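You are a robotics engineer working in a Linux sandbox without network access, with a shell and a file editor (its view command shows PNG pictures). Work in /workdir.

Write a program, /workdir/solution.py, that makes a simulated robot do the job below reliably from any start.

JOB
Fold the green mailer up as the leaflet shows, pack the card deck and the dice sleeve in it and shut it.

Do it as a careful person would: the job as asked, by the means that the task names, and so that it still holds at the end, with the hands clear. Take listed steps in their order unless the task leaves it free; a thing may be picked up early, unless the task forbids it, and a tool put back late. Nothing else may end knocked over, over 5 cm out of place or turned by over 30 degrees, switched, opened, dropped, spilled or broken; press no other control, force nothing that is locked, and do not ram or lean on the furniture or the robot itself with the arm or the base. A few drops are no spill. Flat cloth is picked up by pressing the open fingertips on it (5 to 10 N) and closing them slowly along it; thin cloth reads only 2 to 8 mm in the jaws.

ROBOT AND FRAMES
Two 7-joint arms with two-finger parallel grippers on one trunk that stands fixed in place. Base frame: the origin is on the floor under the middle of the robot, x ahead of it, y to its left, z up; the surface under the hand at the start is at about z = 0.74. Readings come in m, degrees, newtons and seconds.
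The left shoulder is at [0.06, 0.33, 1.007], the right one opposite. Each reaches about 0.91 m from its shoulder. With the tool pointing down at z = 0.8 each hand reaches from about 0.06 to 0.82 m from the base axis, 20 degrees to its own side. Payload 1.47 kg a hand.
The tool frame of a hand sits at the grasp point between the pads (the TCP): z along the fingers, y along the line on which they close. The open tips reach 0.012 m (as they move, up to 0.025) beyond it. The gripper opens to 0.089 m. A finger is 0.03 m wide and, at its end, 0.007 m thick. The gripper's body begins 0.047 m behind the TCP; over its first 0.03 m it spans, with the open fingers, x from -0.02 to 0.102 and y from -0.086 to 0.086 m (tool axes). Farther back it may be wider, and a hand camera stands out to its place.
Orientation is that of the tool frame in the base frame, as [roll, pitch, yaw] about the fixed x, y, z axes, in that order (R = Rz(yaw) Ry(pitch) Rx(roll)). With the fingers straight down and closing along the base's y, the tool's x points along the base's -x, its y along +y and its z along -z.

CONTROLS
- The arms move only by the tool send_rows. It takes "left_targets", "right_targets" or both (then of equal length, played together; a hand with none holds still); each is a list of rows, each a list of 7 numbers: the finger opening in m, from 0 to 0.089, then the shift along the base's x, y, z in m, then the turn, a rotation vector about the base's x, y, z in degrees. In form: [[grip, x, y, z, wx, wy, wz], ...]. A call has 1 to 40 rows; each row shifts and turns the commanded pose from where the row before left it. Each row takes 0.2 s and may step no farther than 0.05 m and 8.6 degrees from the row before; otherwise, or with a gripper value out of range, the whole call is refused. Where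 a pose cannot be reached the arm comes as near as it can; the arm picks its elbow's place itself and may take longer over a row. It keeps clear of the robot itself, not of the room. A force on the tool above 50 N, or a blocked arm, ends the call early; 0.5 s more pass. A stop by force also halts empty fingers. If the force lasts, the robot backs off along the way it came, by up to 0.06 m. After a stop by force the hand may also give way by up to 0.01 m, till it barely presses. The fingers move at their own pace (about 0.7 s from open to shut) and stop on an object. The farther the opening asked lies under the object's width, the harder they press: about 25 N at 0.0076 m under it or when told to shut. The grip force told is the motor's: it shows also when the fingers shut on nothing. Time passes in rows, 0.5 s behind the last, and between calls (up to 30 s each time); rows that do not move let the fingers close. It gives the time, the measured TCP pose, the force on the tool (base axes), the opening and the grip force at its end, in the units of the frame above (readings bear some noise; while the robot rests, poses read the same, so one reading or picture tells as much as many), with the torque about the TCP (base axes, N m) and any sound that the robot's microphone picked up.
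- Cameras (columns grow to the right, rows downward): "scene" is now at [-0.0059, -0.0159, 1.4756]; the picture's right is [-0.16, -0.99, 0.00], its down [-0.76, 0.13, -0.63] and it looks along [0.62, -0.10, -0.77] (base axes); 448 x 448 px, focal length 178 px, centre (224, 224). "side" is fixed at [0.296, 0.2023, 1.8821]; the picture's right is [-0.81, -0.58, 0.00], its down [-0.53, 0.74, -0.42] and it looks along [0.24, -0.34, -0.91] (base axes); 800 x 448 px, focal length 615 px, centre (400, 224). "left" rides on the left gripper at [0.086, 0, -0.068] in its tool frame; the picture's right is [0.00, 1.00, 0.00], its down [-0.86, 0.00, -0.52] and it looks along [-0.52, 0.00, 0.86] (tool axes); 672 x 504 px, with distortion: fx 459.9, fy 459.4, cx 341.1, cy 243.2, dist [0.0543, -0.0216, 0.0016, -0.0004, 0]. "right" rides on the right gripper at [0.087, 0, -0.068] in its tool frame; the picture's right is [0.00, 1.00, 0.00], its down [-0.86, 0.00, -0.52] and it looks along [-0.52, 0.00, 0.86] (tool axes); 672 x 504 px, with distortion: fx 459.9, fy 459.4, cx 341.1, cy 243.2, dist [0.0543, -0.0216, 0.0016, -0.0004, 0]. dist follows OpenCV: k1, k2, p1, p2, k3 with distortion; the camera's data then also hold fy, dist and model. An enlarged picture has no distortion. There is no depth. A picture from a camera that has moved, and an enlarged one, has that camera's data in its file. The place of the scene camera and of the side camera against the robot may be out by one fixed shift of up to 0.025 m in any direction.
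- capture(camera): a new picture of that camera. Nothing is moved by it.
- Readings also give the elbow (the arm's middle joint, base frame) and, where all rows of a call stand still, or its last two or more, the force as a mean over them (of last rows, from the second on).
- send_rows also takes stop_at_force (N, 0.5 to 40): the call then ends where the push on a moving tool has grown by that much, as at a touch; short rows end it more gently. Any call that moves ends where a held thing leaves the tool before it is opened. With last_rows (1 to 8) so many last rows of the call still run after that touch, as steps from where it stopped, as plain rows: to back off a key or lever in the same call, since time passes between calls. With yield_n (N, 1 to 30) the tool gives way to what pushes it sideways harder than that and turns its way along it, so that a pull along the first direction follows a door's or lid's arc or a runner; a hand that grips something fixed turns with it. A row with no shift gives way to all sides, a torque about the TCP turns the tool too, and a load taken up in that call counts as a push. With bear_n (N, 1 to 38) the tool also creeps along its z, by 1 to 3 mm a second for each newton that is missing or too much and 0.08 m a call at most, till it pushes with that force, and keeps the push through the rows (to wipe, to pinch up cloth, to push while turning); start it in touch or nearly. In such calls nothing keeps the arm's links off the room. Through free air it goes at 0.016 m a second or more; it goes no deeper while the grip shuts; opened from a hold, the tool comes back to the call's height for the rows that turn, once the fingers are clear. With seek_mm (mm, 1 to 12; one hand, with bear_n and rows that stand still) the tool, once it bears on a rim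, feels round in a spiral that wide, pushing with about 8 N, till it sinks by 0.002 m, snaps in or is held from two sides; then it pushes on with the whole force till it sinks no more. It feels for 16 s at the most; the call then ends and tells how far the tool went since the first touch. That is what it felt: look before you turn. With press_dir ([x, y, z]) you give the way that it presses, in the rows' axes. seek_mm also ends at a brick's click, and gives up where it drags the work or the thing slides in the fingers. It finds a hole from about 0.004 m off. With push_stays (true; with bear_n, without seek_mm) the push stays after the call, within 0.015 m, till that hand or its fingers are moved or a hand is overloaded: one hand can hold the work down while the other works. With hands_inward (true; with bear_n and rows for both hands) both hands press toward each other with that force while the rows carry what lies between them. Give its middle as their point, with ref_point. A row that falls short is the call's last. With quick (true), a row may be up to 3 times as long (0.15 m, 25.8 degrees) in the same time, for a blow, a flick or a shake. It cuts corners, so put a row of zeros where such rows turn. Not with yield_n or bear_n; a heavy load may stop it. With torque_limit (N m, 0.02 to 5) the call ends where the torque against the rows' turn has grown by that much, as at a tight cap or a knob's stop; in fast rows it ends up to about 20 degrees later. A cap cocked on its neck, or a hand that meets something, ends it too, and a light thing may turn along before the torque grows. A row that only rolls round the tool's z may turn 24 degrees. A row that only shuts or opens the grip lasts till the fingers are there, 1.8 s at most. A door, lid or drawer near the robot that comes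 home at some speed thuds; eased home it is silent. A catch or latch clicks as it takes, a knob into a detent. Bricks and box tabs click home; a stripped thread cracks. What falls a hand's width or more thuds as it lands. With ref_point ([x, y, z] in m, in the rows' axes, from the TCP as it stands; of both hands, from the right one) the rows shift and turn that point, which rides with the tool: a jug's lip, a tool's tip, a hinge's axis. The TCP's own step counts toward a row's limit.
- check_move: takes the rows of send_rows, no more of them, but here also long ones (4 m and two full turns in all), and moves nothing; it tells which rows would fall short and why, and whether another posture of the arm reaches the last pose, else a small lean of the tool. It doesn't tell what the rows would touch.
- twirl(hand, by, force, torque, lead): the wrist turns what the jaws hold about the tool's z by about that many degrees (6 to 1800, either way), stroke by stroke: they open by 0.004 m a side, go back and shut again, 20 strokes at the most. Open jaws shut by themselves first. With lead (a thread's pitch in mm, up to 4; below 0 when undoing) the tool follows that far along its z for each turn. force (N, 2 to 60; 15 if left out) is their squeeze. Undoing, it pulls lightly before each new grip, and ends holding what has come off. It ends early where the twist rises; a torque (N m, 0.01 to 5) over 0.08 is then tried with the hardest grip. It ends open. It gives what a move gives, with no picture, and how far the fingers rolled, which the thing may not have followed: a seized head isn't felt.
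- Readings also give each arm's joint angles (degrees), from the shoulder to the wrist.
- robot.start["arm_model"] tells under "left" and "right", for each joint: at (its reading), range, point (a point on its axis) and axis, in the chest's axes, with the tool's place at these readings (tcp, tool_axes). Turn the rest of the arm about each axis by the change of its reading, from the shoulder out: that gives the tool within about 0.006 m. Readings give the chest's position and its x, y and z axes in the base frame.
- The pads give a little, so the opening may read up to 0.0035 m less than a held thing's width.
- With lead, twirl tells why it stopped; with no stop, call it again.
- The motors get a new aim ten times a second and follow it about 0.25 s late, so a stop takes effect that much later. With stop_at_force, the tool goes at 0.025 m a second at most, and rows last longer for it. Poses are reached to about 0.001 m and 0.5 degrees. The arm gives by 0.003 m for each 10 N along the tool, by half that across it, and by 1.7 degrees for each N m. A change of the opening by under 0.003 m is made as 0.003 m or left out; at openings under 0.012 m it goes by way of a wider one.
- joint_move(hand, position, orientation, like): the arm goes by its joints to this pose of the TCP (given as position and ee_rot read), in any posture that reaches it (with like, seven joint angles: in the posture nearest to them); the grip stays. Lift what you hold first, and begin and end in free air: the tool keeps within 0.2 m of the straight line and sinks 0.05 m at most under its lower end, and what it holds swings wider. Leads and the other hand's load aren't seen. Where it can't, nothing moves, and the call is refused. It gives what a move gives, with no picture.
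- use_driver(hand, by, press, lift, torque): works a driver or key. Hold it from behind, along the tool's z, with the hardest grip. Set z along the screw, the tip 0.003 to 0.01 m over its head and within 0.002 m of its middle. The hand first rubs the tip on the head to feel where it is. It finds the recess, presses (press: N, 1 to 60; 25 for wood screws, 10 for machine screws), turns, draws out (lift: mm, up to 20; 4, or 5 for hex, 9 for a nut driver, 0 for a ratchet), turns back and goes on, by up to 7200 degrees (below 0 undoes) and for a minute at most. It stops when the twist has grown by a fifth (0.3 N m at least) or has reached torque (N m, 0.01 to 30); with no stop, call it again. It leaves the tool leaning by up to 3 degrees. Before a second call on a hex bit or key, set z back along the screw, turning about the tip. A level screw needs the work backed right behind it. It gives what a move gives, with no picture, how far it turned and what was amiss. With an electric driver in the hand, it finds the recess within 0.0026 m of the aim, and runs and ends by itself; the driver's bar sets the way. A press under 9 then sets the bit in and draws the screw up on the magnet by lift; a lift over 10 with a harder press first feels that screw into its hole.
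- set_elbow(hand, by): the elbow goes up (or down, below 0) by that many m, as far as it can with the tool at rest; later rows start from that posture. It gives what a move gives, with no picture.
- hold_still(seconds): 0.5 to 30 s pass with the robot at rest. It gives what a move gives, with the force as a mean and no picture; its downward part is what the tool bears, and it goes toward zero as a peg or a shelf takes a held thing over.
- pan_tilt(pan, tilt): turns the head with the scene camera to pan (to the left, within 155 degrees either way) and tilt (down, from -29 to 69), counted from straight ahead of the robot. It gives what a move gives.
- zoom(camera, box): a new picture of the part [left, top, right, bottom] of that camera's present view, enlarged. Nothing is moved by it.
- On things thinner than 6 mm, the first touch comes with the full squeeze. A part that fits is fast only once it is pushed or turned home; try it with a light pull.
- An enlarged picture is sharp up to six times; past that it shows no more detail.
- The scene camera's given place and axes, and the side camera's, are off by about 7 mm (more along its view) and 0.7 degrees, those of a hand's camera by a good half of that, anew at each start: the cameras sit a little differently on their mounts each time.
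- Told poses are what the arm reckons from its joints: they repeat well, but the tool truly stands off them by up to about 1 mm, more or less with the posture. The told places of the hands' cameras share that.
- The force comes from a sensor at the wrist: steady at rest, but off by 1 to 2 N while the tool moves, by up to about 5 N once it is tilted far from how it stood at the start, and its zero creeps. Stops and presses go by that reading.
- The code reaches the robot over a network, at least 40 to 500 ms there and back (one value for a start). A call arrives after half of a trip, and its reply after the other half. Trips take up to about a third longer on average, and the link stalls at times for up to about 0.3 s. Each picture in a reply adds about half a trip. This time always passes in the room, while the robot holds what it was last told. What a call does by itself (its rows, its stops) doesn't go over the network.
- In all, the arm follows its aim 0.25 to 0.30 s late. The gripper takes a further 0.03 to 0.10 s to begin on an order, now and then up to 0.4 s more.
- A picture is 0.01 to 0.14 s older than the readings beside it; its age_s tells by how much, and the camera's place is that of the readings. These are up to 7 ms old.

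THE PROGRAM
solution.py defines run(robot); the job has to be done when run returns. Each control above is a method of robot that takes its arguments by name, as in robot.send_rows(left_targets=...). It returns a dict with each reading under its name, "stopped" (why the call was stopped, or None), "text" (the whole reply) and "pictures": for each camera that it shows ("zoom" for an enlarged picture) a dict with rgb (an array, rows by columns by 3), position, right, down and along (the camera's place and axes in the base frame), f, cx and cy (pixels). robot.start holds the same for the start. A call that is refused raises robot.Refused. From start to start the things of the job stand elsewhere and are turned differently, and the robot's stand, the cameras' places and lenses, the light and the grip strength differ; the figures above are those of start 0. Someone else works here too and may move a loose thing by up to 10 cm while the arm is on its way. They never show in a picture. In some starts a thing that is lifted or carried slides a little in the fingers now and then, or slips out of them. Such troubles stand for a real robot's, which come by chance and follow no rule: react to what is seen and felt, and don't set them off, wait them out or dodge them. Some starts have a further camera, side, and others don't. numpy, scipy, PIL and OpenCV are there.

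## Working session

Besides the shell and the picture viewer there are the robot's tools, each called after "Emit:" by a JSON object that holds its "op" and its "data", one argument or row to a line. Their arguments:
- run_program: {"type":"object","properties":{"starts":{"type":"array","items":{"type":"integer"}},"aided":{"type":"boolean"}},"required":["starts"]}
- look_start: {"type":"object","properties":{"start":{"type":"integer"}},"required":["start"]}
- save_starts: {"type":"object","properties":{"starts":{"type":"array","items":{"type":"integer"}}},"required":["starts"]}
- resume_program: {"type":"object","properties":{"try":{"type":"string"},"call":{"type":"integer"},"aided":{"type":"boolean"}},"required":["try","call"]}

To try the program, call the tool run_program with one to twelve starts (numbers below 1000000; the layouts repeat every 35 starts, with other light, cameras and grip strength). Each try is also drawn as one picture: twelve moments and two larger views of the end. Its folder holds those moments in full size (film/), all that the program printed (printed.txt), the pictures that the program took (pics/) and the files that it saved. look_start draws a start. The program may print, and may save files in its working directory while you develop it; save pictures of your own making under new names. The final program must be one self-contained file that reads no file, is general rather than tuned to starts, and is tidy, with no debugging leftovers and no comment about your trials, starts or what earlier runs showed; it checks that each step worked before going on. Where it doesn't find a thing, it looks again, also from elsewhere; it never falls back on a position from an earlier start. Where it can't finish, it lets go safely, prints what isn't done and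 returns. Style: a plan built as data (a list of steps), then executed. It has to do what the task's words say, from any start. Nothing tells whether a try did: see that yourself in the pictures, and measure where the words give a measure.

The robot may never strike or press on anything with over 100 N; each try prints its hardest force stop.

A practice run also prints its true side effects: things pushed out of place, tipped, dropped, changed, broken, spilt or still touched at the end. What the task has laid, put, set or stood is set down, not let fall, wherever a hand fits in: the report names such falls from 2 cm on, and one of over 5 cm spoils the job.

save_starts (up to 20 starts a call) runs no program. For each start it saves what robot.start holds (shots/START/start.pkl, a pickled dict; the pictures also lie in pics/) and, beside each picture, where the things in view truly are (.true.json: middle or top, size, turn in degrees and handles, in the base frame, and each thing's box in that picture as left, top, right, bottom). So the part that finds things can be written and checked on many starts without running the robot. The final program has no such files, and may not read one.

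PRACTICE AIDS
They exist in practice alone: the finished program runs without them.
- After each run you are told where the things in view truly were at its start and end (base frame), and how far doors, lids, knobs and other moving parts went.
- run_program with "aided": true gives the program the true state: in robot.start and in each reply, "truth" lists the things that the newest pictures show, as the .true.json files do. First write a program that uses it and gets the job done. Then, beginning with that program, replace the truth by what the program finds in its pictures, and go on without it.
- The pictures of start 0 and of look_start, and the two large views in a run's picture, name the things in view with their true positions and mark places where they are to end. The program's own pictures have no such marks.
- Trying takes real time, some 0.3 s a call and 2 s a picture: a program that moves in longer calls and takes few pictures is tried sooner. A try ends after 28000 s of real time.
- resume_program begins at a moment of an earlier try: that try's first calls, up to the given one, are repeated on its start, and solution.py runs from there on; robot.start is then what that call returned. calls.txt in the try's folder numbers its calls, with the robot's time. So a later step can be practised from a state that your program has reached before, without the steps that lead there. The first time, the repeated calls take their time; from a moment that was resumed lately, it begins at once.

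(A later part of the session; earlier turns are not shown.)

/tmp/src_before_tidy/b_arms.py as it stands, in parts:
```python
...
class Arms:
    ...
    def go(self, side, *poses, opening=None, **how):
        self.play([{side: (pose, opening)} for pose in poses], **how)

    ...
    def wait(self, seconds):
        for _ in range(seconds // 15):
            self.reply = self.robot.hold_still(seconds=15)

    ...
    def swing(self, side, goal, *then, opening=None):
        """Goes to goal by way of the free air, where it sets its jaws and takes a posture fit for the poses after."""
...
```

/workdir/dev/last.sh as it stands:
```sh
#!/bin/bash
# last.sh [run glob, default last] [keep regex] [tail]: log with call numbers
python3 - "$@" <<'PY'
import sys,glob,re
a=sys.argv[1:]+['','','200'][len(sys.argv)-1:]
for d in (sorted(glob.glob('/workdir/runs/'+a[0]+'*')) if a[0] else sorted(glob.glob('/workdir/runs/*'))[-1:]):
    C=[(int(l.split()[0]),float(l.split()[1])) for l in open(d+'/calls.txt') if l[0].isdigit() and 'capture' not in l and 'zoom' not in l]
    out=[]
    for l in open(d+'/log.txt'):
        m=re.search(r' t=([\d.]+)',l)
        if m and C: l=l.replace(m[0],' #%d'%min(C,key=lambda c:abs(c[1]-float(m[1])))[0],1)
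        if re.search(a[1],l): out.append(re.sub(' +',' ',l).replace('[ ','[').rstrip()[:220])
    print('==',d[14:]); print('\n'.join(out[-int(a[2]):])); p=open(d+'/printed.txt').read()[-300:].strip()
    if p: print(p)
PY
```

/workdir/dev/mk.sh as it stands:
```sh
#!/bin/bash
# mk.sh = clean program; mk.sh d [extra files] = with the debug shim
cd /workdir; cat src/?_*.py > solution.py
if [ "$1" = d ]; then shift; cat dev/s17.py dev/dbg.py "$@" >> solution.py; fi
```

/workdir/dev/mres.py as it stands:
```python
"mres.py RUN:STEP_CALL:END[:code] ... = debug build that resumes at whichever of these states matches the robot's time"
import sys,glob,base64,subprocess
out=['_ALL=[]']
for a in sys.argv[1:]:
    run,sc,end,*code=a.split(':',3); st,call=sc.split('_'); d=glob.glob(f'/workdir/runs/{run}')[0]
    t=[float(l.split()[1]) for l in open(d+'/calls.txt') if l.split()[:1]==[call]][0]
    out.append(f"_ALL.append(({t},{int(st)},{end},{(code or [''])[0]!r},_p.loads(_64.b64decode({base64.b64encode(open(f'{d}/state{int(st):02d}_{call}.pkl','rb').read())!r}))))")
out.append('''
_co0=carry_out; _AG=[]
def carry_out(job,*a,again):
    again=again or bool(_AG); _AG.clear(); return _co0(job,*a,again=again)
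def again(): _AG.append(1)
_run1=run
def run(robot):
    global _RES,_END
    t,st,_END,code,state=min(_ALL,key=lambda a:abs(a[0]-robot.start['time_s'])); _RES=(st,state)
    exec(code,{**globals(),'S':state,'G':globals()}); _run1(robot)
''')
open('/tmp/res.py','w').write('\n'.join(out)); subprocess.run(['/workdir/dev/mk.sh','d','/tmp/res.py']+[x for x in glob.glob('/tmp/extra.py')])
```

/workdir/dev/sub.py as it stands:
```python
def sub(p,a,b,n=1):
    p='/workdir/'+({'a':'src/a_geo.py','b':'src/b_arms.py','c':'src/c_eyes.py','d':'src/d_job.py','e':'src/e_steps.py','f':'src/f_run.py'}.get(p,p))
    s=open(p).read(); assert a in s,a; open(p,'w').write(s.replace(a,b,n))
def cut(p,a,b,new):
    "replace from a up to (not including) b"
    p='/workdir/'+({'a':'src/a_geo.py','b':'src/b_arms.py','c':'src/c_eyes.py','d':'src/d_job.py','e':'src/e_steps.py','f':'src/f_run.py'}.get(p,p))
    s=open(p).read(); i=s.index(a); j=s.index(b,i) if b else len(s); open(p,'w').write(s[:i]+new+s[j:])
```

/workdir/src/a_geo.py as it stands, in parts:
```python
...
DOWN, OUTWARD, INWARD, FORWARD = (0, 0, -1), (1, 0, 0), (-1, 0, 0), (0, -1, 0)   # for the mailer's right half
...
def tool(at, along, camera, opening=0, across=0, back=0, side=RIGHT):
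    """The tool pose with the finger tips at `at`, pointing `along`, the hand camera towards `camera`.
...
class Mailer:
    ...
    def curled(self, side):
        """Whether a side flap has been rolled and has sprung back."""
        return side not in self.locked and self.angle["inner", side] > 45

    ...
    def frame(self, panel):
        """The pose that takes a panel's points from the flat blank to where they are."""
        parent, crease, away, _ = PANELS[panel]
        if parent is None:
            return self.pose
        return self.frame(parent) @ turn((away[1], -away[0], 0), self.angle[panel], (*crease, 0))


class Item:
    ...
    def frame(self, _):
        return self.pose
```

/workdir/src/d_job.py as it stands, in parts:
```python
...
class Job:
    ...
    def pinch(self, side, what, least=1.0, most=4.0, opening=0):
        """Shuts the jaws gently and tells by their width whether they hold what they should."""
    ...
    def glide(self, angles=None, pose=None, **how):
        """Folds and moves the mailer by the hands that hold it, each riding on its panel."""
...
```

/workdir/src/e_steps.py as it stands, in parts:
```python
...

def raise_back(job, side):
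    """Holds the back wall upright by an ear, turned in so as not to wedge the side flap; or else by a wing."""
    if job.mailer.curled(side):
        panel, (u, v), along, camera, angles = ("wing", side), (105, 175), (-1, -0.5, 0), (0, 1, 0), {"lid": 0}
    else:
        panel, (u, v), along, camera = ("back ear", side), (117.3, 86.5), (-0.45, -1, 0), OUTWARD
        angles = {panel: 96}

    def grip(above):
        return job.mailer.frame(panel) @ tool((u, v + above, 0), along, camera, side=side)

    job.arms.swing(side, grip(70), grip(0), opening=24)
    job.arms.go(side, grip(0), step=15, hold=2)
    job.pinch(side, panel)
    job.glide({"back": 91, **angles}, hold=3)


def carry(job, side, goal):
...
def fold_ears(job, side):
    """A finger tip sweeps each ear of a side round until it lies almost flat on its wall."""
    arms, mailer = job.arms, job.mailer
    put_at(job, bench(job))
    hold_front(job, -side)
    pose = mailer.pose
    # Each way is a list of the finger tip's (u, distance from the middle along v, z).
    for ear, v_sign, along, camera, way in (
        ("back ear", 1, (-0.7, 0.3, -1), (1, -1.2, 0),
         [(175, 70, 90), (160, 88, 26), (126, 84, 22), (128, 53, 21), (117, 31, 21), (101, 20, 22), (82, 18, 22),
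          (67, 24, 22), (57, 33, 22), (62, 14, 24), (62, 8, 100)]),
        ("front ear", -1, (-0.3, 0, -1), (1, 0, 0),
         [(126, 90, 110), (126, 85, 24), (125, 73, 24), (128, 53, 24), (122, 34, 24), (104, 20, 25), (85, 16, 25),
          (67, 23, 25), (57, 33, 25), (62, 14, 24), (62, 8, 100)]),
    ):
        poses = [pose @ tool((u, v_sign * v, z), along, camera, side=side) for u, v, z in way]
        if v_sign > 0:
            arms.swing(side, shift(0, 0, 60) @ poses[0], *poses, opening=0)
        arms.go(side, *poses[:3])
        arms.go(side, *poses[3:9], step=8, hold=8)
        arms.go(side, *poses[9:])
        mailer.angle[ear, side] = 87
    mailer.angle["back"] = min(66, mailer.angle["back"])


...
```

```bash
cd /workdir; for s in 106 110 112 113; do dev/last.sh 060_start$s '' 3000 | awk '/STEP 9/{f=1} /curl_flap:1018|Could/{if(f){print;exit}} f' | grep -v 'put_at\|pinch:666\|let_go:674\|swing' | cut -c1-150 | sed 's/<roll_side:[0-9]*//; s/<hold_side//'; echo; done
```

```text
STEP 9 roll_side call=213
 look roll_side:1071 v39 q=0.89 err=0.3,0.7,0.3 fr=88/88 ba=67/66
 agree confirm:748 v40 0.80
raise_back:851 #242 |r e=1,0,0 F=0,0,-1 g=23.5 dbox=-0,-1,0,-0 beR=84 ba=66 beL=83
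pinch:667<raise_back #245 |r e=1,0,0 F=0,0,0 g=2.0 dbox=1,-1,0,-0 beR=86 ba=66 beL=83
glide:690<raise_back #246 |r e=0,0,1 F=-2,0,1 g=2.0 dbox=6,5,0,-5
hold_side #247 |l e=0,0,0 F=1,0,0 g=32.0 dbox=6,5,0,-5 beL=83
hold_side #248 |l e=0,0,0 F=1,0,0 g=32.0 dbox=6,5,0,-5 beL=83
pinch:667 #251 |l e=-1,1,-1 F=-1,2,0 g=2.0 dbox=6,0,0,-3 feL=87 beR=93 beL=80
let_go:676 #253 |r e=0,0,0 F=-2,0,-1 g=27.9 dbox=8,0,1,-3 feL=87 beL=80 beR=84 ba=76
 look roll_side:1073 v41 q=0.69 err=-0.4,0.7,0.5 fr=90/90 ba=73/75 li=26/-0
Could not roll in the right side wall: the back wall has fallen back

STEP 9 roll_side call=230
 look roll_side:1071 v42 q=0.91 err=-0.4,1.0,-0.4 fr=88/88 ba=70/68
raise_back:851 #259 |r e=0,0,0 F=0,0,0 g=23.5 dbox=0,-1,0,0 beR=86 ba=68 beL=84
pinch:667<raise_back #262 |r e=0,0,0 F=0,0,0 g=2.0 dbox=0,-1,0,0 beR=86 ba=68 beL=84
glide:690<raise_back #263 |r e=0,0,0 F=0,0,0 g=2.0 dbox=6,5,0,-5 fr=87
hold_side #264 |l e=0,0,0 F=0,0,0 g=31.6 dbox=6,5,0,-5 beL=84 fr=87
hold_side #265 |l e=0,1,0 F=0,0,-1 g=31.6 dbox=6,5,0,-5 beL=84 fr=87
pinch:667 #268 |l e=-1,1,-1 F=-2,2,-1 g=2.0 dbox=6,2,1,-4 feL=87 beR=93 beL=84
let_go:676 #270 |r e=0,0,0 F=0,0,0 g=27.9 dbox=8,1,1,-4 feL=86 beL=84 beR=86 ba=78
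 look roll_side:1073 v44 q=0.87 err=-0.2,0.9,-0.0 fr=90/88 ba=79/78
Could not roll in the right side wall: the back wall has fallen back

STEP 9 roll_side call=242
 look roll_side:1071 v42 q=0.86 err=0.9,0.4,0.0 fr=88/88 ba=65/64
 agree confirm:748 v43 0.75
raise_back:851 #271 |r e=0,0,0 F=0,0,0 g=24.3 dbox=-1,-0,0,-0 beR=83 feR=93 ba=64 beL=84
pinch:667<raise_back #274 |r e=0,0,0 F=0,0,0 g=1.9 dbox=-1,-0,0,-0 beR=84 feR=93 ba=64 beL=84
glide:690<raise_back #275 |r e=0,0,1 F=0,0,2 g=1.9 dbox=3,6,0,-4 feR=93 fr=87
hold_side #276 |l e=0,0,0 F=1,0,1 g=32.0 dbox=3,6,0,-4 feR=93 beL=84 fr=87
hold_side #277 |l e=0,0,0 F=1,-1,1 g=32.0 dbox=3,6,0,-4 beL=84 feR=93 fr=87
pinch:667 #280 |l e=-2,1,-1 F=-2,2,0 g=2.6 dbox=4,2,0,-3 beR=94 beL=87 feR=93
let_go:676 #282 |r e=-1,0,0 F=0,0,0 g=28.2 dbox=7,2,1,-2 feR=93 beR=83
 look roll_side:1073 v44 q=0.84 err=0.4,0.1,-0.1 fr=90/88 ba=91/90
glide:690<curl_flap<gather_flap #290 |l e=0,0,-1 F=1,0,0 g=1.9 dbox=-1,0,1,0 oL=7 feR=93
curl_flap:1019<gather_flap #291 |r e=0,0,1 F=0,0,0 g=0.0 dbox=-1,1,1,0 oL=7
curl_flap:1020<gather_flap #292 |r e=0,0,0 F=0,0,0 g=0.0 dbox=-0,1,1,0 oL=7 rR=3 oR=6
glide:690<curl_flap<gather_flap #293 |l e=1,0,-1 F=1,0,0 g=1.9 dbox=-0,1,1,0 iR=7 rR=8 oR=17 beR=83
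curl_flap:1022<gather_flap #294 |r e=0,-1,1 F=0,0,0 g=0.0 dbox=1,2,1,1 iR=3 rR=19 oR=83 feR=93
curl_flap:1024<gather_flap #295 |r e=1,-1,4 F=0,-1,5 g=0.0 dbox=1,3,1,1 rR=69 iR=6 feR=93
curl_flap:1025<gather_flap #296 |r e=0,-1,3 F=0,0,4 g=0.0 dbox=1,3,1,1 rR=103 iR=11
curl_flap:1026<gather_flap #297 |r e=0,-1,2 F=0,0,0 g=0.0 dbox=2,3,1,1 iR=4 rR=75
curl_flap:1027<gather_flap #298 |r e=0,0,2 F=0,0,0 g=63.4 dbox=1,2,1,1 rR=86 iR=6 oR=79
curl_flap:1028<gather_flap #299 |r e=0,0,0 F=0,0,0 g=52.5 dbox=1,2,1,1 rR=93 iR=8 oR=84
gather_flap #300 |r e=0,-1,1 F=0,0,0 g=44.5 dbox=1,2,1,1 iR=7
gather_flap #301 |r e=0,-1,1 F=0,0,0 g=44.5 dbox=1,2,1,1 rR=98 iR=7
gather_flap #302 |r e=-1,-1,1 F=0,0,1 g=40.3 dbox=1,2,1,1 rR=101 iR=23
gather_flap #303 |r e=-1,-1,1 F=0,1,0 g=30.7 dbox=1,2,1,1 rR=100 iR=43
gather_flap #304 |r e=-1,-1,1 F=0,1,1 g=21.8 dbox=1,2,1,1 rR=101 iR=58
seat_tabs #305 |r e=0,-1,0 F=0,-1,-3 g=7.7 dbox=2,1,5,1 rR=78 iR=101
seat_tabs #306 |r e=-1,0,0 F=0,0,-3 g=7.7 dbox=2,-0,6,1 rR=78 iR=101
pinch:667<seat_tabs #307 |r e=-1,0,0 F=0,0,-3 g=7.7 dbox=2,-0,6,1 rR=78 iR=101
seat_tabs #308 |r e=0,0,5 F=-6,0,11 g=6.7 dbox=2,2,1,1 rR=80 iR=100
seat_tabs #309 |r e=0,0,10 F=-6,1,17 g=6.7 dbox=2,2,1,1 rR=82 iR=99
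seat_tabs #310 |r e=0,0,13 F=-10,0,25 g=6.7 dbox=2,2,1,1 rR=84 iR=97
seat_tabs #311 |r e=1,0,17 F=-15,-1,33 g=6.7 dbox=3,2,1,1 !! heard: click, click
relieve:376<seat_tabs #312 |r e=-2,0,0 F=-3,1,1 g=6.7 dbox=1,1,1,1
seat_tabs #313 |r e=-1,-1,0 F=0,0,0 g=19.5 dbox=-0,2,1,1
seat_tabs #314 |r e=-1,-1,1 F=0,0,0 g=19.5 dbox=-0,2,1,1
seat_tabs #315 |r e=-1,-1,0 F=0,0,0 g=19.5 dbox=-0,2,1,1
seat_tabs #316 |r e=-1,-1,0 F=0,0,0 g=19.5 dbox=-0,2,1,1
let_go:676 #318 |l e=0,0,0 F=1,0,1 g=28.2 dbox=-0,1,0,1 beL=84
 look v46 q=0.86 err=1.1,0.7,-0.3 fr=88/88 ba=90/90 oR=90/90
STEP 10 roll_side call=326
 look roll_side:1071 v49 q=0.88 err=0.3,1.0,0.1 fr=88/88 ba=91/90
hold_side #352 |r e=0,0,0 F=0,0,0 g=32.3 dbox=-0,-1,0,-0 beL=84
hold_side #353 |r e=0,0,-1 F=0,0,0 g=32.3 dbox=-0,-1,0,-0 beL=84
pinch:667 #356 |r e=0,0,-1 F=0,0,0 g=6.4 dbox=-0,0,0,-0 beL=84
 look roll_side:1073 v51 q=0.86 err=0.3,1.3,0.0 fr=90/88 ba=91/90
glide:690<curl_flap<gather_flap #361 |r e=0,0,0 F=0,0,0 g=6.4 dbox=0,-1,1,-0
curl_flap:1019<gather_flap #362 |l e=0,0,1 F=0,0,-1 g=0.0 dbox=0,-1,-0,-0
curl_flap:1020<gather_flap #363 |l e=-1,0,0 F=0,1,0 g=0.0 dbox=0,-1,1,-0 rL=3 oL=6
glide:690<curl_flap<gather_flap #364 |r e=0,0,-1 F=0,0,0 g=6.4 dbox=1,-0,1,-0 iL=7 rL=8 oL=16
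curl_flap:1022<gather_flap #365 |l e=0,0,1 F=0,1,0 g=0.0 dbox=1,-1,0,-0 iL=3 rL=3 oL=87
curl_flap:1024<gather_flap #366 |l e=1,1,4 F=1,2,6 g=0.0 dbox=-0,-2,0,-0 rL=62 iL=7
curl_flap:1025<gather_flap #367 |l e=1,0,3 F=1,0,3 g=0.0 dbox=-0,-1,0,-0 rL=103 iL=10
curl_flap:1026<gather_flap #368 |l e=0,1,1 F=1,0,0 g=0.0 dbox=1,-1,0,-0 iL=4 rL=77
curl_flap:1027<gather_flap #369 |l e=0,0,1 F=1,0,1 g=63.4 dbox=1,-1,0,-0 rL=86 iL=5 oL=78
curl_flap:1028<gather_flap #370 |l e=0,0,1 F=0,0,1 g=52.5 dbox=-0,-1,0,-0 rL=93 iL=7 oL=84
gather_flap #371 |l e=0,0,1 F=0,0,1 g=43.5 dbox=1,-1,0,-0 rL=93 iL=7 oL=87
gather_flap #372 |l e=0,0,2 F=1,0,1 g=43.5 dbox=-0,-1,0,-0 rL=98 iL=7
gather_flap #373 |l e=0,0,1 F=1,-1,2 g=41.6 dbox=1,-1,0,-0 rL=101 iL=20
gather_flap #374 |l e=0,0,1 F=1,-1,2 g=30.7 dbox=1,-0,0,-0 rL=102 iL=39
gather_flap #375 |l e=0,0,1 F=0,-1,1 g=22.4 dbox=1,-0,0,-0 rL=103 iL=54
seat_tabs #376 |l e=0,1,0 F=2,2,-2 g=7.0 dbox=1,-1,5,-0 rL=81 iL=99
seat_tabs #377 |l e=0,0,-1 F=1,0,-4 g=6.7 dbox=2,1,6,-0 rL=82 iL=98
pinch:667<seat_tabs #378 |l e=0,0,-1 F=2,0,-4 g=6.7 dbox=2,1,6,-0 rL=82 iL=98
seat_tabs #379 |l e=1,0,5 F=-3,0,10 g=6.4 dbox=1,-1,0,-0 rL=83 iL=97
seat_tabs #380 |l e=2,-1,10 F=-6,0,20 g=6.4 dbox=2,-1,0,-1 rL=84 iL=96
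seat_tabs #381 |l e=2,-1,14 F=-9,2,27 g=6.4 dbox=2,-1,0,-1 rL=86 iL=95
seat_tabs #382 |l e=2,-1,17 F=-12,2,35 g=6.4 dbox=2,-1,0,-1 !! heard: click, click
relieve:376<seat_tabs #383 |l e=-1,0,0 F=-2,0,1 g=6.4 dbox=2,-1,0,-1
seat_tabs #384 |l e=1,0,1 F=1,-1,1 g=20.5 dbox=1,-1,0,-0
seat_tabs #385 |l e=-1,0,0 F=1,0,1 g=20.5 dbox=1,-1,0,-0
seat_tabs #386 |l e=-1,0,0 F=1,-1,1 g=20.5 dbox=1,-1,0,-0
seat_tabs #387 |l e=-1,-1,1 F=1,-1,1 g=20.5 dbox=1,-1,0,-0
let_go:676 #389 |r e=0,0,0 F=0,0,0 g=27.5 dbox=1,-1,0,-0
 look v53 q=0.91 err=0.0,1.1,0.0 fr=90/89 ba=91/90 oL=90/90
STEP 11 pack call=397
 item card in_tray v53 False s=0.69 q=0.00
 look pack:1290 v56 q=0.94 err=0.1,0.2,-0.1 fr=90/90 ba=91/90
hover:1111<find<fetch<pack:1292 #422 |l e=0,0,0 F=0,0,1 g=88.3 dbox=-0,-0,0,0
 item card hover:1112 v57 True s=3.09 q=1.00 err=0.0,0.9,0.0
take:1134<fetch<pack:1292 #424 |l e=0,0,0 F=0,0,1 g=88.3 dbox=-0,-0,0,0
take:1135<fetch<pack:1292 #425 |l e=0,0,-1 F=1,0,1 g=88.3 dbox=-0,-0,0,0
take:1137<fetch<pack:1292 #426 |l e=0,0,0 F=1,0,1 g=88.3 dbox=-0,-0,0,0
pinch:667<take<fetch<pack:1292 #429 |l e=0,0,0 F=1,0,1 g=59.2 dbox=-0,-0,0,0
take:1140<fetch<pack:1292 #430 |l e=0,0,0 F=1,-1,0 g=59.2 dbox=-0,-0,0,0 held=-11,-0,16 tilt=0
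bring:1172<bring<fetch<pack:1292 #431 |l e=0,0,0 F=1,0,0 g=59.2 dbox=-0,-0,0,0 held=-11,-0,16 tilt=0
bring:1172<bring<fetch<pack:1292 #433 |l e=1,0,0 F=0,0,0 g=59.2 dbox=-0,-0,0,0 held=-10,0,17 tilt=0
set_down:1179<fetch<pack:1292 #434 |l e=1,0,2 F=0,1,4 g=59.2 dbox=-0,-1,0,0 held=-10,-0,17 tilt=0
set_down:1181<fetch<pack:1292 #435 |l e=0,0,0 F=1,0,1 g=67.2 dbox=-0,-1,0,0 held=-12,-0,15 tilt=0
set_down:1184<fetch<pack:1292 #436 |l e=0,0,0 F=1,0,1 g=67.2 dbox=-0,-1,0,0 INcard=-1,3,10,0,0
fetch<pack:1292 #437 |l e=0,0,0 F=1,-1,1 g=67.2 dbox=-0,-1,0,0
 look pack:1293 v60 q=0.94 err=0.6,0.7,-0.0 fr=90/90 ba=91/90
 item card in_tray:1203 v60 True s=3.08 q=0.93 err=-0.3,0.9,0.1
STEP 12 pack call=443
 item dice in_tray v60 False s=0.68 q=0.11
hover:1111<find<fetch<pack:1292 #447 |r e=0,0,0 F=0,0,0 g=65.9 dbox=-1,-1,0,0
 item dice hover:1112 v61 True s=3.08 q=1.00 err=-0.1,-0.4,0.1
take:1134<fetch<pack:1292 #449 |r e=0,0,0 F=0,0,0 g=65.9 dbox=-1,-1,0,0
take:1135<fetch<pack:1292 #450 |r e=0,-1,0 F=0,0,0 g=65.9 dbox=-1,-1,0,0
take:1137<fetch<pack:1292 #451 |r e=0,-1,0 F=0,0,0 g=65.9 dbox=-1,-1,0,0
pinch:667<take<fetch<pack:1292 #454 |r e=0,-1,0 F=0,0,0 g=25.6 dbox=-1,-1,0,0
take:1140<fetch<pack:1292 #455 |r e=0,0,0 F=0,0,-1 g=25.6 dbox=-1,-1,0,0 held=1,-0,19 tilt=0
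bring:1172<bring<fetch<pack:1292 #456 |r e=0,0,0 F=0,0,0 g=25.6 dbox=-1,-1,0,0 held=0,-0,19 tilt=6
DROP dice sleeve 105
bring:1661<fetch<pack:1292 #458 |r e=0,1,0 F=0,0,-1 g=25.6 dbox=-1,-1,0,0 held=1,-0,20 tilt=6
bring:1661<fetch<pack:1292 #459 |r e=0,0,0 F=0,0,0 g=30.4 dbox=-1,-1,0,0 held=-5,1,56 tilt=63
bring:1661<fetch<pack:1292 #460 |r e=0,0,0 F=0,-1,1 g=27.2 dbox=-1,0,0,0 held=-4,-1,56 tilt=62
 MOVED card deck [0.513, 0.0, 0.751] [0.537, 0.104, 0.751] -103.0 0
bring:1172<bring<fetch<pack:1292 #461 |r e=0,0,0 F=0,0,0 g=26.9 dbox=23,105,0,-14 held=-4,-1,56 tilt=61
set_down:1179<fetch<pack:1292 #462 |r e=1,2,55 F=0,0,0 g=25.9 dbox=23,106,0,-14 held=-7,-1,54 tilt=57 !! stopped in row 3 (right hand): the force on t
Could not pack the dice sleeve: something is in the way of the dice sleeve

STEP 9 roll_side call=238
 look roll_side:1071 v41 q=0.87 err=0.9,1.4,0.2 fr=88/88 ba=65/64
 agree confirm:748 v42 0.76
raise_back:851 #267 |r e=0,0,0 F=0,0,0 g=23.7 dbox=-1,-1,0,-0 beR=84 ba=64 beL=84
pinch:667<raise_back #270 |r e=0,0,0 F=0,0,0 g=2.1 dbox=-1,-0,0,-0 beR=86 ba=64 beL=84
glide:690<raise_back #271 |r e=0,0,1 F=0,0,2 g=2.1 dbox=3,5,0,-3 fr=87
hold_side #272 |l e=0,0,0 F=0,0,0 g=32.1 dbox=3,5,0,-3 beL=84 fr=87
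hold_side #273 |l e=0,0,0 F=0,0,0 g=32.1 dbox=3,5,0,-3 beL=84 fr=87
pinch:667 #276 |l e=-2,1,-2 F=-3,2,0 g=2.4 dbox=4,1,0,-2 beR=94
let_go:676 #278 |r e=0,0,0 F=0,0,0 g=27.9 dbox=7,1,1,-1 beR=84
 look roll_side:1073 v43 q=0.95 err=0.4,0.5,0.7 fr=90/89 ba=91/90
glide:690<curl_flap<gather_flap #286 |l e=0,0,-1 F=0,0,0 g=2.1 dbox=-0,-0,1,0 oL=7
curl_flap:1019<gather_flap #287 |r e=0,0,0 F=1,0,-1 g=0.0 dbox=-0,-0,1,0 oL=6
curl_flap:1020<gather_flap #288 |r e=0,0,1 F=0,0,-1 g=0.0 dbox=-0,-0,2,0 oL=7 rR=3 oR=6
glide:690<curl_flap<gather_flap #289 |l e=0,0,0 F=0,0,0 g=2.1 dbox=-0,-1,2,0 iR=7 rR=8 oR=17 beR=84
curl_flap:1022<gather_flap #290 |r e=-1,0,1 F=0,-1,0 g=0.0 dbox=1,1,1,1 iR=3 rR=3
curl_flap:1024<gather_flap #291 |r e=1,0,4 F=1,-2,4 g=0.0 dbox=1,3,0,1 rR=68 iR=7
curl_flap:1025<gather_flap #292 |r e=0,0,3 F=1,-1,3 g=0.0 dbox=2,2,1,1 rR=103 iR=11
curl_flap:1026<gather_flap #293 |r e=0,0,1 F=0,0,0 g=0.0 dbox=1,1,1,1 iR=4 rR=76
curl_flap:1027<gather_flap #294 |r e=0,1,1 F=0,0,0 g=62.7 dbox=1,0,1,1 rR=86 iR=5 oR=80
curl_flap:1028<gather_flap #295 |r e=0,0,0 F=0,0,0 g=51.6 dbox=1,0,1,0 iR=7 oR=85
gather_flap #296 |r e=0,0,1 F=1,0,0 g=43.5 dbox=1,0,1,0 iR=7
gather_flap #297 |r e=0,0,1 F=0,0,0 g=43.5 dbox=1,0,1,0 rR=98 iR=7
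gather_flap #298 |r e=0,0,1 F=0,1,1 g=40.8 dbox=1,0,0,1 rR=103 iR=18
gather_flap #299 |r e=0,0,1 F=0,1,1 g=30.9 dbox=1,0,1,1 rR=104 iR=38
gather_flap #300 |r e=-1,0,1 F=0,0,1 g=22.5 dbox=1,0,0,1 rR=103 iR=53
seat_tabs #302 |r e=0,-1,1 F=0,-1,-1 g=8.4 dbox=1,1,2,1 rR=86 iR=93
seat_tabs #303 |r e=-1,0,0 F=-1,-2,0 g=6.9 dbox=1,0,3,0 !! heard: click, click
pinch:667<seat_tabs #304 |r e=-1,0,0 F=-1,-2,0 g=6.9 dbox=1,0,3,0
relieve:376<seat_tabs #305 |r e=0,0,0 F=-1,-2,0 g=6.9 dbox=1,0,3,0
seat_tabs #306 |r e=0,0,0 F=0,0,0 g=19.5 dbox=-0,0,1,1
seat_tabs #307 |r e=0,0,0 F=0,0,0 g=19.5 dbox=-0,0,1,0
seat_tabs #308 |r e=-1,0,0 F=0,0,0 g=19.5 dbox=-0,0,1,0
seat_tabs #309 |r e=0,0,-1 F=0,0,0 g=19.5 dbox=-0,0,1,0
let_go:676 #311 |l e=-1,1,-1 F=0,0,0 g=27.9 dbox=-0,0,0,0 beL=84
 look v45 q=0.94 err=0.8,0.9,0.8 fr=90/89 ba=91/90 oR=90/90
STEP 10 roll_side call=319
 look roll_side:1071 v48 q=0.94 err=0.9,0.2,0.4 fr=90/90 ba=91/90
hold_side #345 |r e=0,0,0 F=0,0,0 g=32.4 dbox=-1,-0,0,-0 beL=84
hold_side #346 |r e=0,0,-1 F=0,0,0 g=32.4 dbox=-1,-0,0,-0 beL=84
pinch:667 #349 |r e=0,0,-1 F=0,0,0 g=6.3 dbox=-1,-0,0,-0 beL=84
 look roll_side:1073 v50 q=0.96 err=0.9,1.1,0.7 fr=90/90 ba=91/90
glide:690<curl_flap<gather_flap #354 |r e=0,0,0 F=0,0,0 g=6.3 dbox=-2,-0,-0,-1
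curl_flap:1019<gather_flap #355 |l e=0,0,0 F=0,0,0 g=0.0 dbox=-1,-0,-0,-1
curl_flap:1020<gather_flap #356 |l e=0,0,1 F=0,0,0 g=0.0 dbox=-1,-0,1,-1 rL=3 oL=6
glide:690<curl_flap<gather_flap #357 |r e=1,0,0 F=0,-1,0 g=6.3 dbox=0,-1,1,-1 iL=8 rL=8 oL=16
curl_flap:1022<gather_flap #358 |l e=0,0,1 F=0,1,0 g=0.0 dbox=-1,-1,0,-1 iL=3 rL=4 oL=86
curl_flap:1024<gather_flap #359 |l e=2,0,4 F=0,1,5 g=0.0 dbox=-1,-2,0,-1 rL=67 iL=7
curl_flap:1025<gather_flap #360 |l e=1,0,3 F=0,0,4 g=0.0 dbox=-1,-1,0,-1 rL=104 iL=11
curl_flap:1026<gather_flap #361 |l e=0,0,1 F=0,0,0 g=0.0 dbox=-1,-1,0,-1 iL=4 rL=76
curl_flap:1027<gather_flap #362 |l e=0,0,1 F=0,0,0 g=62.4 dbox=-1,-1,0,-1 iL=6 oL=77
curl_flap:1028<gather_flap #363 |l e=0,0,1 F=0,0,0 g=51.6 dbox=-1,-1,0,-1 rL=93 iL=8 oL=82
gather_flap #364 |l e=0,0,1 F=0,0,0 g=43.5 dbox=-1,-1,0,-1 rL=93 iL=7 oL=87
gather_flap #365 |l e=1,0,1 F=0,0,1 g=43.5 dbox=-1,-1,0,-1 rL=94 iL=13 oL=87
gather_flap #366 |l e=0,0,1 F=0,0,1 g=39.9 dbox=-1,-1,0,-1 rL=100 iL=22
gather_flap #368 |l e=0,0,1 F=0,0,1 g=30.0 dbox=-1,-0,0,-1 rL=101 iL=42
gather_flap #369 |l e=0,0,1 F=0,1,2 g=20.4 dbox=-1,-1,0,-1 rL=102 iL=58
seat_tabs #370 |l e=0,0,-2 F=1,2,-3 g=10.8 dbox=0,-0,4,-1 rL=78 iL=96
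seat_tabs #371 |l e=0,1,-2 F=1,2,-5 g=6.9 dbox=0,1,6,0 rL=74 iL=106
pinch:667<seat_tabs #372 |l e=0,1,-2 F=1,2,-5 g=6.3 dbox=0,1,6,0 rL=74 iL=106
seat_tabs #373 |l e=1,0,5 F=-3,2,10 g=6.3 dbox=-1,-1,0,-1 rL=75 iL=106
seat_tabs #374 |l e=1,0,9 F=-7,2,18 g=6.3 dbox=0,-1,0,-1 rL=75 iL=105
seat_tabs #375 |l e=2,0,13 F=-9,2,27 g=6.3 dbox=0,-1,0,-1 rL=77 iL=103
seat_tabs #376 |l e=2,0,16 F=-11,3,31 g=6.3 dbox=0,-1,0,-1 !! heard: click, click
relieve:376<seat_tabs #377 |l e=0,0,0 F=-2,2,1 g=6.3 dbox=0,-1,0,-1
seat_tabs #378 |l e=0,1,-1 F=0,0,0 g=20.4 dbox=-1,-1,0,-1
seat_tabs #379 |l e=-1,0,0 F=0,0,0 g=20.4 dbox=-1,-0,0,-1
seat_tabs #380 |l e=0,1,0 F=0,0,0 g=20.4 dbox=-1,-1,0,-1
seat_tabs #381 |l e=0,0,0 F=0,0,0 g=20.4 dbox=-1,-0,0,-1
let_go:676 #383 |r e=0,0,0 F=0,0,0 g=27.6 dbox=-1,-0,0,-1
 look v52 q=0.93 err=0.9,0.4,0.9 fr=90/90 ba=90/90 oL=90/90
STEP 11 pack call=391
 item card in_tray v52 False s=0.69 q=0.00
 look pack:1290 v55 q=0.95 err=1.0,1.5,0.2 fr=91/90 ba=91/90
hover:1111<find<fetch<pack:1292 #416 |l e=-1,0,0 F=0,0,0 g=88.5 dbox=-1,-2,0,-0
 item card hover:1112 v56 True s=3.15 q=0.85 err=0.3,1.0,0.5
take:1134<fetch<pack:1292 #418 |l e=0,0,0 F=-1,0,0 g=88.5 dbox=-1,-2,0,-0
take:1135<fetch<pack:1292 #419 |l e=0,0,0 F=0,0,0 g=88.5 dbox=-1,-2,0,-0
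take:1137<fetch<pack:1292 #420 |l e=0,0,0 F=0,0,0 g=88.5 dbox=-1,-2,0,-0
pinch:667<take<fetch<pack:1292 #423 |l e=0,0,0 F=-1,0,0 g=58.8 dbox=-1,-2,0,-0
take:1140<fetch<pack:1292 #424 |l e=0,0,-1 F=0,0,-1 g=58.8 dbox=-1,-2,0,-0 held=-11,0,17 tilt=0
bring:1172<bring<fetch<pack:1292 #425 |l e=0,0,0 F=0,0,-1 g=58.8 dbox=-1,-2,0,-0 held=-12,-1,17 tilt=0
bring:1172<bring<fetch<pack:1292 #427 |l e=0,-1,0 F=0,0,-1 g=58.8 dbox=-1,-2,0,-0 held=-13,-1,17 tilt=0
set_down:1179<fetch<pack:1292 #428 |l e=1,0,2 F=0,1,2 g=58.8 dbox=-1,-2,0,-0 held=-12,-1,17 tilt=0
set_down:1181<fetch<pack:1292 #429 |l e=0,0,0 F=0,0,0 g=67.2 dbox=-1,-2,0,-0 held=-13,-1,15 tilt=0
set_down:1184<fetch<pack:1292 #430 |l e=0,-1,0 F=-1,0,0 g=67.2 dbox=-1,-2,0,-0 INcard=0,5,10,0,0
fetch<pack:1292 #431 |l e=0,1,1 F=0,0,0 g=67.2 dbox=-1,-2,0,-0
 look pack:1293 v59 q=0.95 err=1.2,1.0,0.2 fr=90/90 ba=91/90
 item card in_tray:1203 v59 True s=3.14 q=1.00 err=0.5,1.0,0.6
STEP 12 pack call=437
 item dice in_tray v59 False s=0.66 q=0.14
hover:1111<find<fetch<pack:1292 #441 |r e=0,0,0 F=0,0,0 g=66.0 dbox=-1,-1,0,-0
 item dice hover:1112 v60 True s=2.88 q=1.00 err=0.6,1.8,0.0
hover:1111<find<fetch<pack:1292 #443 |r e=1,0,0 F=0,0,0 g=66.0 dbox=-1,-1,0,-0
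 item dice hover:1112 v61 True s=2.71 q=0.95 err=0.0,2.3,-0.1
take:1134<fetch<pack:1292 #445 |r e=0,1,0 F=0,0,0 g=66.0 dbox=-1,-1,0,-0
take:1135<fetch<pack:1292 #446 |r e=0,1,0 F=0,0,0 g=66.0 dbox=-1,-1,0,-0
take:1137<fetch<pack:1292 #447 |r e=0,0,0 F=0,0,0 g=66.0 dbox=-1,-1,0,-0
pinch:667<take<fetch<pack:1292 #450 |r e=0,0,0 F=-1,0,1 g=25.5 dbox=-1,-1,0,-0
take:1140<fetch<pack:1292 #451 |r e=0,1,0 F=0,0,0 g=25.5 dbox=-1,-1,0,-0 held=1,0,20 tilt=0
bring:1172<bring<fetch<pack:1292 #452 |r e=0,1,0 F=0,0,-1 g=25.5 dbox=-1,-1,0,-0 held=1,-0,19 tilt=6
DROP dice sleeve 150
bring:1661<fetch<pack:1292 #454 |r e=0,1,1 F=0,-1,0 g=25.5 dbox=-1,-1,0,-0 held=1,-0,20 tilt=6
bring:1661<fetch<pack:1292 #455 |r e=0,1,1 F=0,-1,0 g=30.3 dbox=-1,-1,0,-0 held=2,8,97 tilt=0
bring:1661<fetch<pack:1292 #456 |r e=0,1,1 F=0,-1,0 g=15.6 dbox=-1,-1,0,-0 held=2,8,97 tilt=0
bring:1172<bring<fetch<pack:1292 #457 |r e=0,1,1 F=0,0,0 g=15.6 dbox=-1,-1,0,-0 held=-153,-13,96 tilt=0
Could not pack the dice sleeve: the dice sleeve slipped out
```

```bash
cd /workdir; cat > /tmp/ed.py <<'E'
from sub import *
cut('e','def raise_back','def carry','''def raise_back(job, side):
    """Holds the back wall upright by an ear, or by a wing where a curled side flap covers the ear."""
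    if job.mailer.curled(side):
        panel, (u, v), along, camera = ("wing", side), (105, 175), (-1, -0.5, 0), (0, 1, 0)
    else:
        panel, (u, v), along, camera = ("back ear", side), (117.3, 86.5), (-0.45, -1, 0), OUTWARD

    def grip(above):
        return job.mailer.frame(panel) @ tool((u, v + above, 0), along, camera, side=side)

    job.arms.swing(side, grip(70), grip(0), opening=24)
    job.arms.go(side, grip(0), step=15, hold=2)
    job.pinch(side, panel)
    job.glide({"back": 91, "lid": 0}, hold=3)


''')
sub('e','''(67, 24, 22), (57, 33, 22), (62, 14, 24), (62, 8, 100)]),''','''(67, 25, 22), (57, 37, 22), (62, 14, 24), (62, 8, 100)]),''')
sub('e','''        arms.go(side, *poses[3:9], step=8, hold=8)
''','''        arms.go(side, *poses[3:9], step=8, hold=8)
        if v_sign > 0:
            arms.wait(15)   # this wall gives way, and an ear that springs back too far wedges the side flap
''')
E
dev/py /tmp/ed.py; dev/mk.sh d; PAN=1 python3 dev/dry.py 330 500,0,-90 520,300,20 520,-300,20 | grep 'fold_ears\|Could\|Not'; ls runs/060_start112/state07*; python3 dev/mres.py '056_start44:7_183:10'
```

```text
fold_ears:1000 r:knu/fr=2
fold_ears:1000 l:knu/fr=2
runs/060_start112/state07_186.pkl
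```

Emit:
{"op": "resume_program", "data": {
  "try": "056_start44",
  "call": 183,
  "aided": true
}}

```text
start 44: the program ran to its end; ended at 666 s after 147 calls; force stops 0; side effects: none; picture: runs/061_start44/film.png
truly, at the start (base frame, m): green mailer middle [0.491, -0.104, 0.741], turned -6.0 degrees; card deck middle [0.463, 0.361, 0.749], turned 125.0 degrees; green mailer inside top [0.492, -0.1, 0.742], turned -6.0 degrees; dice sleeve middle [0.448, -0.285, 0.751], turned -37.0 degrees; green mailer left lid wing middle [0.403, 0.074, 0.741], turned to 0.0 degrees (shut 90.0, open 0.0); green mailer tuck flap middle [0.516, 0.142, 0.741], turned to -0.0 degrees (shut 90.0, open 0.0); green mailer lid middle [0.508, 0.063, 0.741], turned to -0.0 degrees (shut 90.0, open 0.0); green mailer left front ear middle [0.372, -0.176, 0.741], turned to -0.0 degrees (shut 90.0, open 0.0); green mailer front wall middle [0.483, -0.188, 0.741], turned to 0.0 degrees (shut 90.0, open 0.0); green mailer left back ear middle [0.388, -0.011, 0.741], turned to 0.0 degrees (shut 90.0, open 0.0); green mailer back wall middle [0.5, -0.02, 0.741], turned to -0.0 degrees (shut 90.0, open 0.0); green mailer left outer wall middle [0.37, -0.092, 0.741], turned to -0.0 degrees (shut 90.0, open 0.0); green mailer left wall top middle [0.337, -0.089, 0.741], turned to -0.0 degrees (shut 90.0, open 0.0); green mailer right lid wing middle [0.613, 0.053, 0.741], turned to 0.0 degrees (shut 90.0, open 0.0); green mailer left inner wall middle [0.304, -0.086, 0.741], turned to -0.0 degrees (shut 90.0, open 0.0); green mailer right front ear middle [0.594, -0.198, 0.741], turned to -0.0 degrees (shut 90.0, open 0.0)
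truly, at the end (base frame, m): green mailer middle [0.512, -0.069, 0.741], turned -67.0 degrees; card deck middle [0.471, 0.409, 0.749], turned 125.0 degrees; green mailer inside top [0.516, -0.067, 0.742], turned -67.0 degrees; dice sleeve middle [0.46, -0.403, 0.751], turned -36.0 degrees; green mailer left lid wing middle [0.521, 0.049, 0.856], turned to 0.9 degrees (shut 90.0, open 0.0); green mailer tuck flap middle [0.563, -0.048, 0.936], turned to 0.0 degrees (shut 90.0, open 0.0); green mailer right lid wing middle [0.603, -0.146, 0.856], turned to 0.0 degrees (shut 90.0, open 0.0); green mailer right wall top middle [0.547, -0.151, 0.803], turned to 91.1 degrees (shut 90.0, open 0.0); green mailer left inner wall middle [0.44, 0.105, 0.743], turned to 1.1 degrees (shut 90.0, open 0.0); green mailer lid middle [0.562, -0.048, 0.855], turned to -0.3 degrees (shut 90.0, open 0.0); green mailer left back ear middle [0.506, 0.024, 0.77], turned to 90.0 degrees (shut 90.0, open 0.0); green mailer right front ear middle [0.518, -0.163, 0.771], turned to 89.5 degrees (shut 90.0, open 0.0); green mailer left wall top middle [0.453, 0.074, 0.742], turned to 1.1 degrees (shut 90.0, open 0.0); green mailer right outer wall middle [0.548, -0.153, 0.772], turned to 89.6 degrees (shut 90.0, open 0.0); green mailer right inner wall middle [0.546, -0.149, 0.772], turned to 89.3 degrees (shut 90.0, open 0.0); green mailer left outer wall middle [0.465, 0.044, 0.741], turned to 0.6 degrees (shut 90.0, open 0.0)
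truly, parts that move: green mailer left lid wing turns from 90 (shut) to 0 (open) degrees: 0 at the start, 0 to 0.9 on the way, 0.9 at the end; green mailer tuck flap turns from 90 (shut) to 0 (open) degrees: -0 at the start, -0 to -0 on the way, 0 at the end; green mailer lid turns from 90 (shut) to 0 (open) degrees: -0 at the start, -0.6 to 0.9 on the way, -0.3 at the end; green mailer left front ear turns from 90 (shut) to 0 (open) degrees: -0 at the start, -9.8 to 166.7 on the way, 90 at the end; green mailer front wall turns from 90 (shut) to 0 (open) degrees: 0 at the start, 0 to 145.7 on the way, 87.2 at the end; green mailer left back ear turns from 90 (shut) to 0 (open) degrees: 0 at the start, -1.2 to 158.5 on the way, 90 at the end; green mailer back wall turns from 90 (shut) to 0 (open) degrees: -0 at the start, -0.7 to 145.3 on the way, 89.9 at the end; green mailer left outer wall turns from 90 (shut) to 0 (open) degrees: -0 at the start, -0 to 7.9 on the way, 0.6 at the end
```

```bash
cd /workdir; dev/last.sh 061 '' 3000 | grep '^fold_ears\|look\|Could\|glide.*raise_back\|pinch:667<hold_side\|curl_flap:102[0-5]\|glide.*curl\|click' | cut -c1-140 | sed 's/<roll_side:[0-9]*//; s/<hold_side//; s/<gather_flap//'
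```

```text
 look fold_ears:984 v2 q=0.91 err=0.5,0.4,0.5 fr=87/87 ba=76/75
fold_ears:999 #198 |r e=0,0,0 F=1,0,0 g=0.0 dbox=-1,-0,0,-0 beR=-5 ba=83
fold_ears:1000 #199 !!J4:-28,38,59,135,46,-8,119 |r e=-1,0,1 F=0,-1,0 g=0.0 dbox=-1,1,0,1 beR=156 ba=61
fold_ears:1003 #201 |r e=0,0,0 F=1,0,0 g=0.0 dbox=-1,-0,0,-0 beR=93 ba=60
fold_ears:999 #202 |r e=0,0,-1 F=0,0,0 g=0.0 dbox=-1,1,0,-0 beR=93 ba=60
fold_ears:1000 #203 |r e=0,-1,0 F=1,0,0 g=0.0 dbox=-1,-0,0,-0 feR=166 beR=93 ba=60
fold_ears:1003 #204 |r e=-1,-1,-1 F=0,0,0 g=0.0 dbox=-1,1,0,-0 beR=93 ba=60
 look v5 q=0.97 err=0.5,0.4,1.0 fr=87/87 ba=61/60 feR=90/91 beR=94/93
fold_ears:999 #227 |l e=-1,-1,1 F=0,0,0 g=0.0 dbox=-0,1,0,-0 beL=8 beR=93 ba=72
fold_ears:1000 #228 |l e=0,0,0 F=0,0,0 g=0.0 dbox=1,1,0,-0 beL=158 ba=62 beR=93
fold_ears:1003 #230 |l e=0,0,0 F=0,0,0 g=0.0 dbox=-0,1,0,-0 beL=95 beR=93 ba=62
fold_ears:999 #231 |l e=1,0,0 F=0,0,0 g=0.0 dbox=-0,1,0,-0 beR=93 beL=95 ba=62
fold_ears:1000 #232 |l e=1,0,0 F=1,0,0 g=0.0 dbox=-0,1,0,-0 feL=167 beL=95 beR=93 ba=62
fold_ears:1003 #233 |l e=-1,0,0 F=0,0,-1 g=0.0 dbox=-0,1,0,-0 beL=95 beR=93 ba=62
 look v8 q=0.95 err=0.8,-0.0,0.6 fr=88/88 ba=63/62 feL=90/91 beL=94/95
 look roll_side:1072 v11 q=0.85 err=0.0,-0.3,0.5 fr=88/88 ba=63/62
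glide:690<raise_back #276 |r e=0,-1,0 F=0,0,1 g=2.0 dbox=-0,0,0,-1 beR=93 fr=87
pinch:667 #281 |l e=0,0,0 F=-2,0,0 g=2.4 dbox=1,0,0,-1 beR=93 fr=87
 look roll_side:1074 v13 q=0.83 err=0.4,-0.2,0.2 fr=90/87 ba=91/90
glide:690<curl_flap #291 |l e=-1,0,0 F=0,0,1 g=2.0 dbox=-1,0,-0,-0 oL=8 fr=87
curl_flap:1020 #292 |r e=-1,0,0 F=0,-1,0 g=0.0 dbox=-1,0,-0,-0 oL=8 fr=87
curl_flap:1021 #293 |r e=1,0,1 F=1,-1,0 g=0.0 dbox=-1,0,1,-0 oL=8 rR=3 oR=5 fr=87
glide:690<curl_flap #294 |l e=0,0,0 F=0,0,0 g=2.0 dbox=-0,0,1,-0 iR=7 rR=8 oR=17 fr=87
curl_flap:1023 #295 |r e=0,-1,1 F=0,-1,0 g=0.0 dbox=-0,0,0,-0 iR=3 rR=4 oR=86 beR=93 fr=87
curl_flap:1025 #296 |r e=1,-2,4 F=1,-2,5 g=0.0 dbox=-1,2,0,-0 rR=57 iR=6 beR=93 fr=87
seat_tabs #313 |r e=3,0,20 F=-13,-2,37 g=6.5 dbox=2,0,0,1 fr=87 !! heard: click, click
 look v15 q=0.88 err=0.7,-0.0,0.3 fr=87/87 ba=90/90 oR=90/90
```

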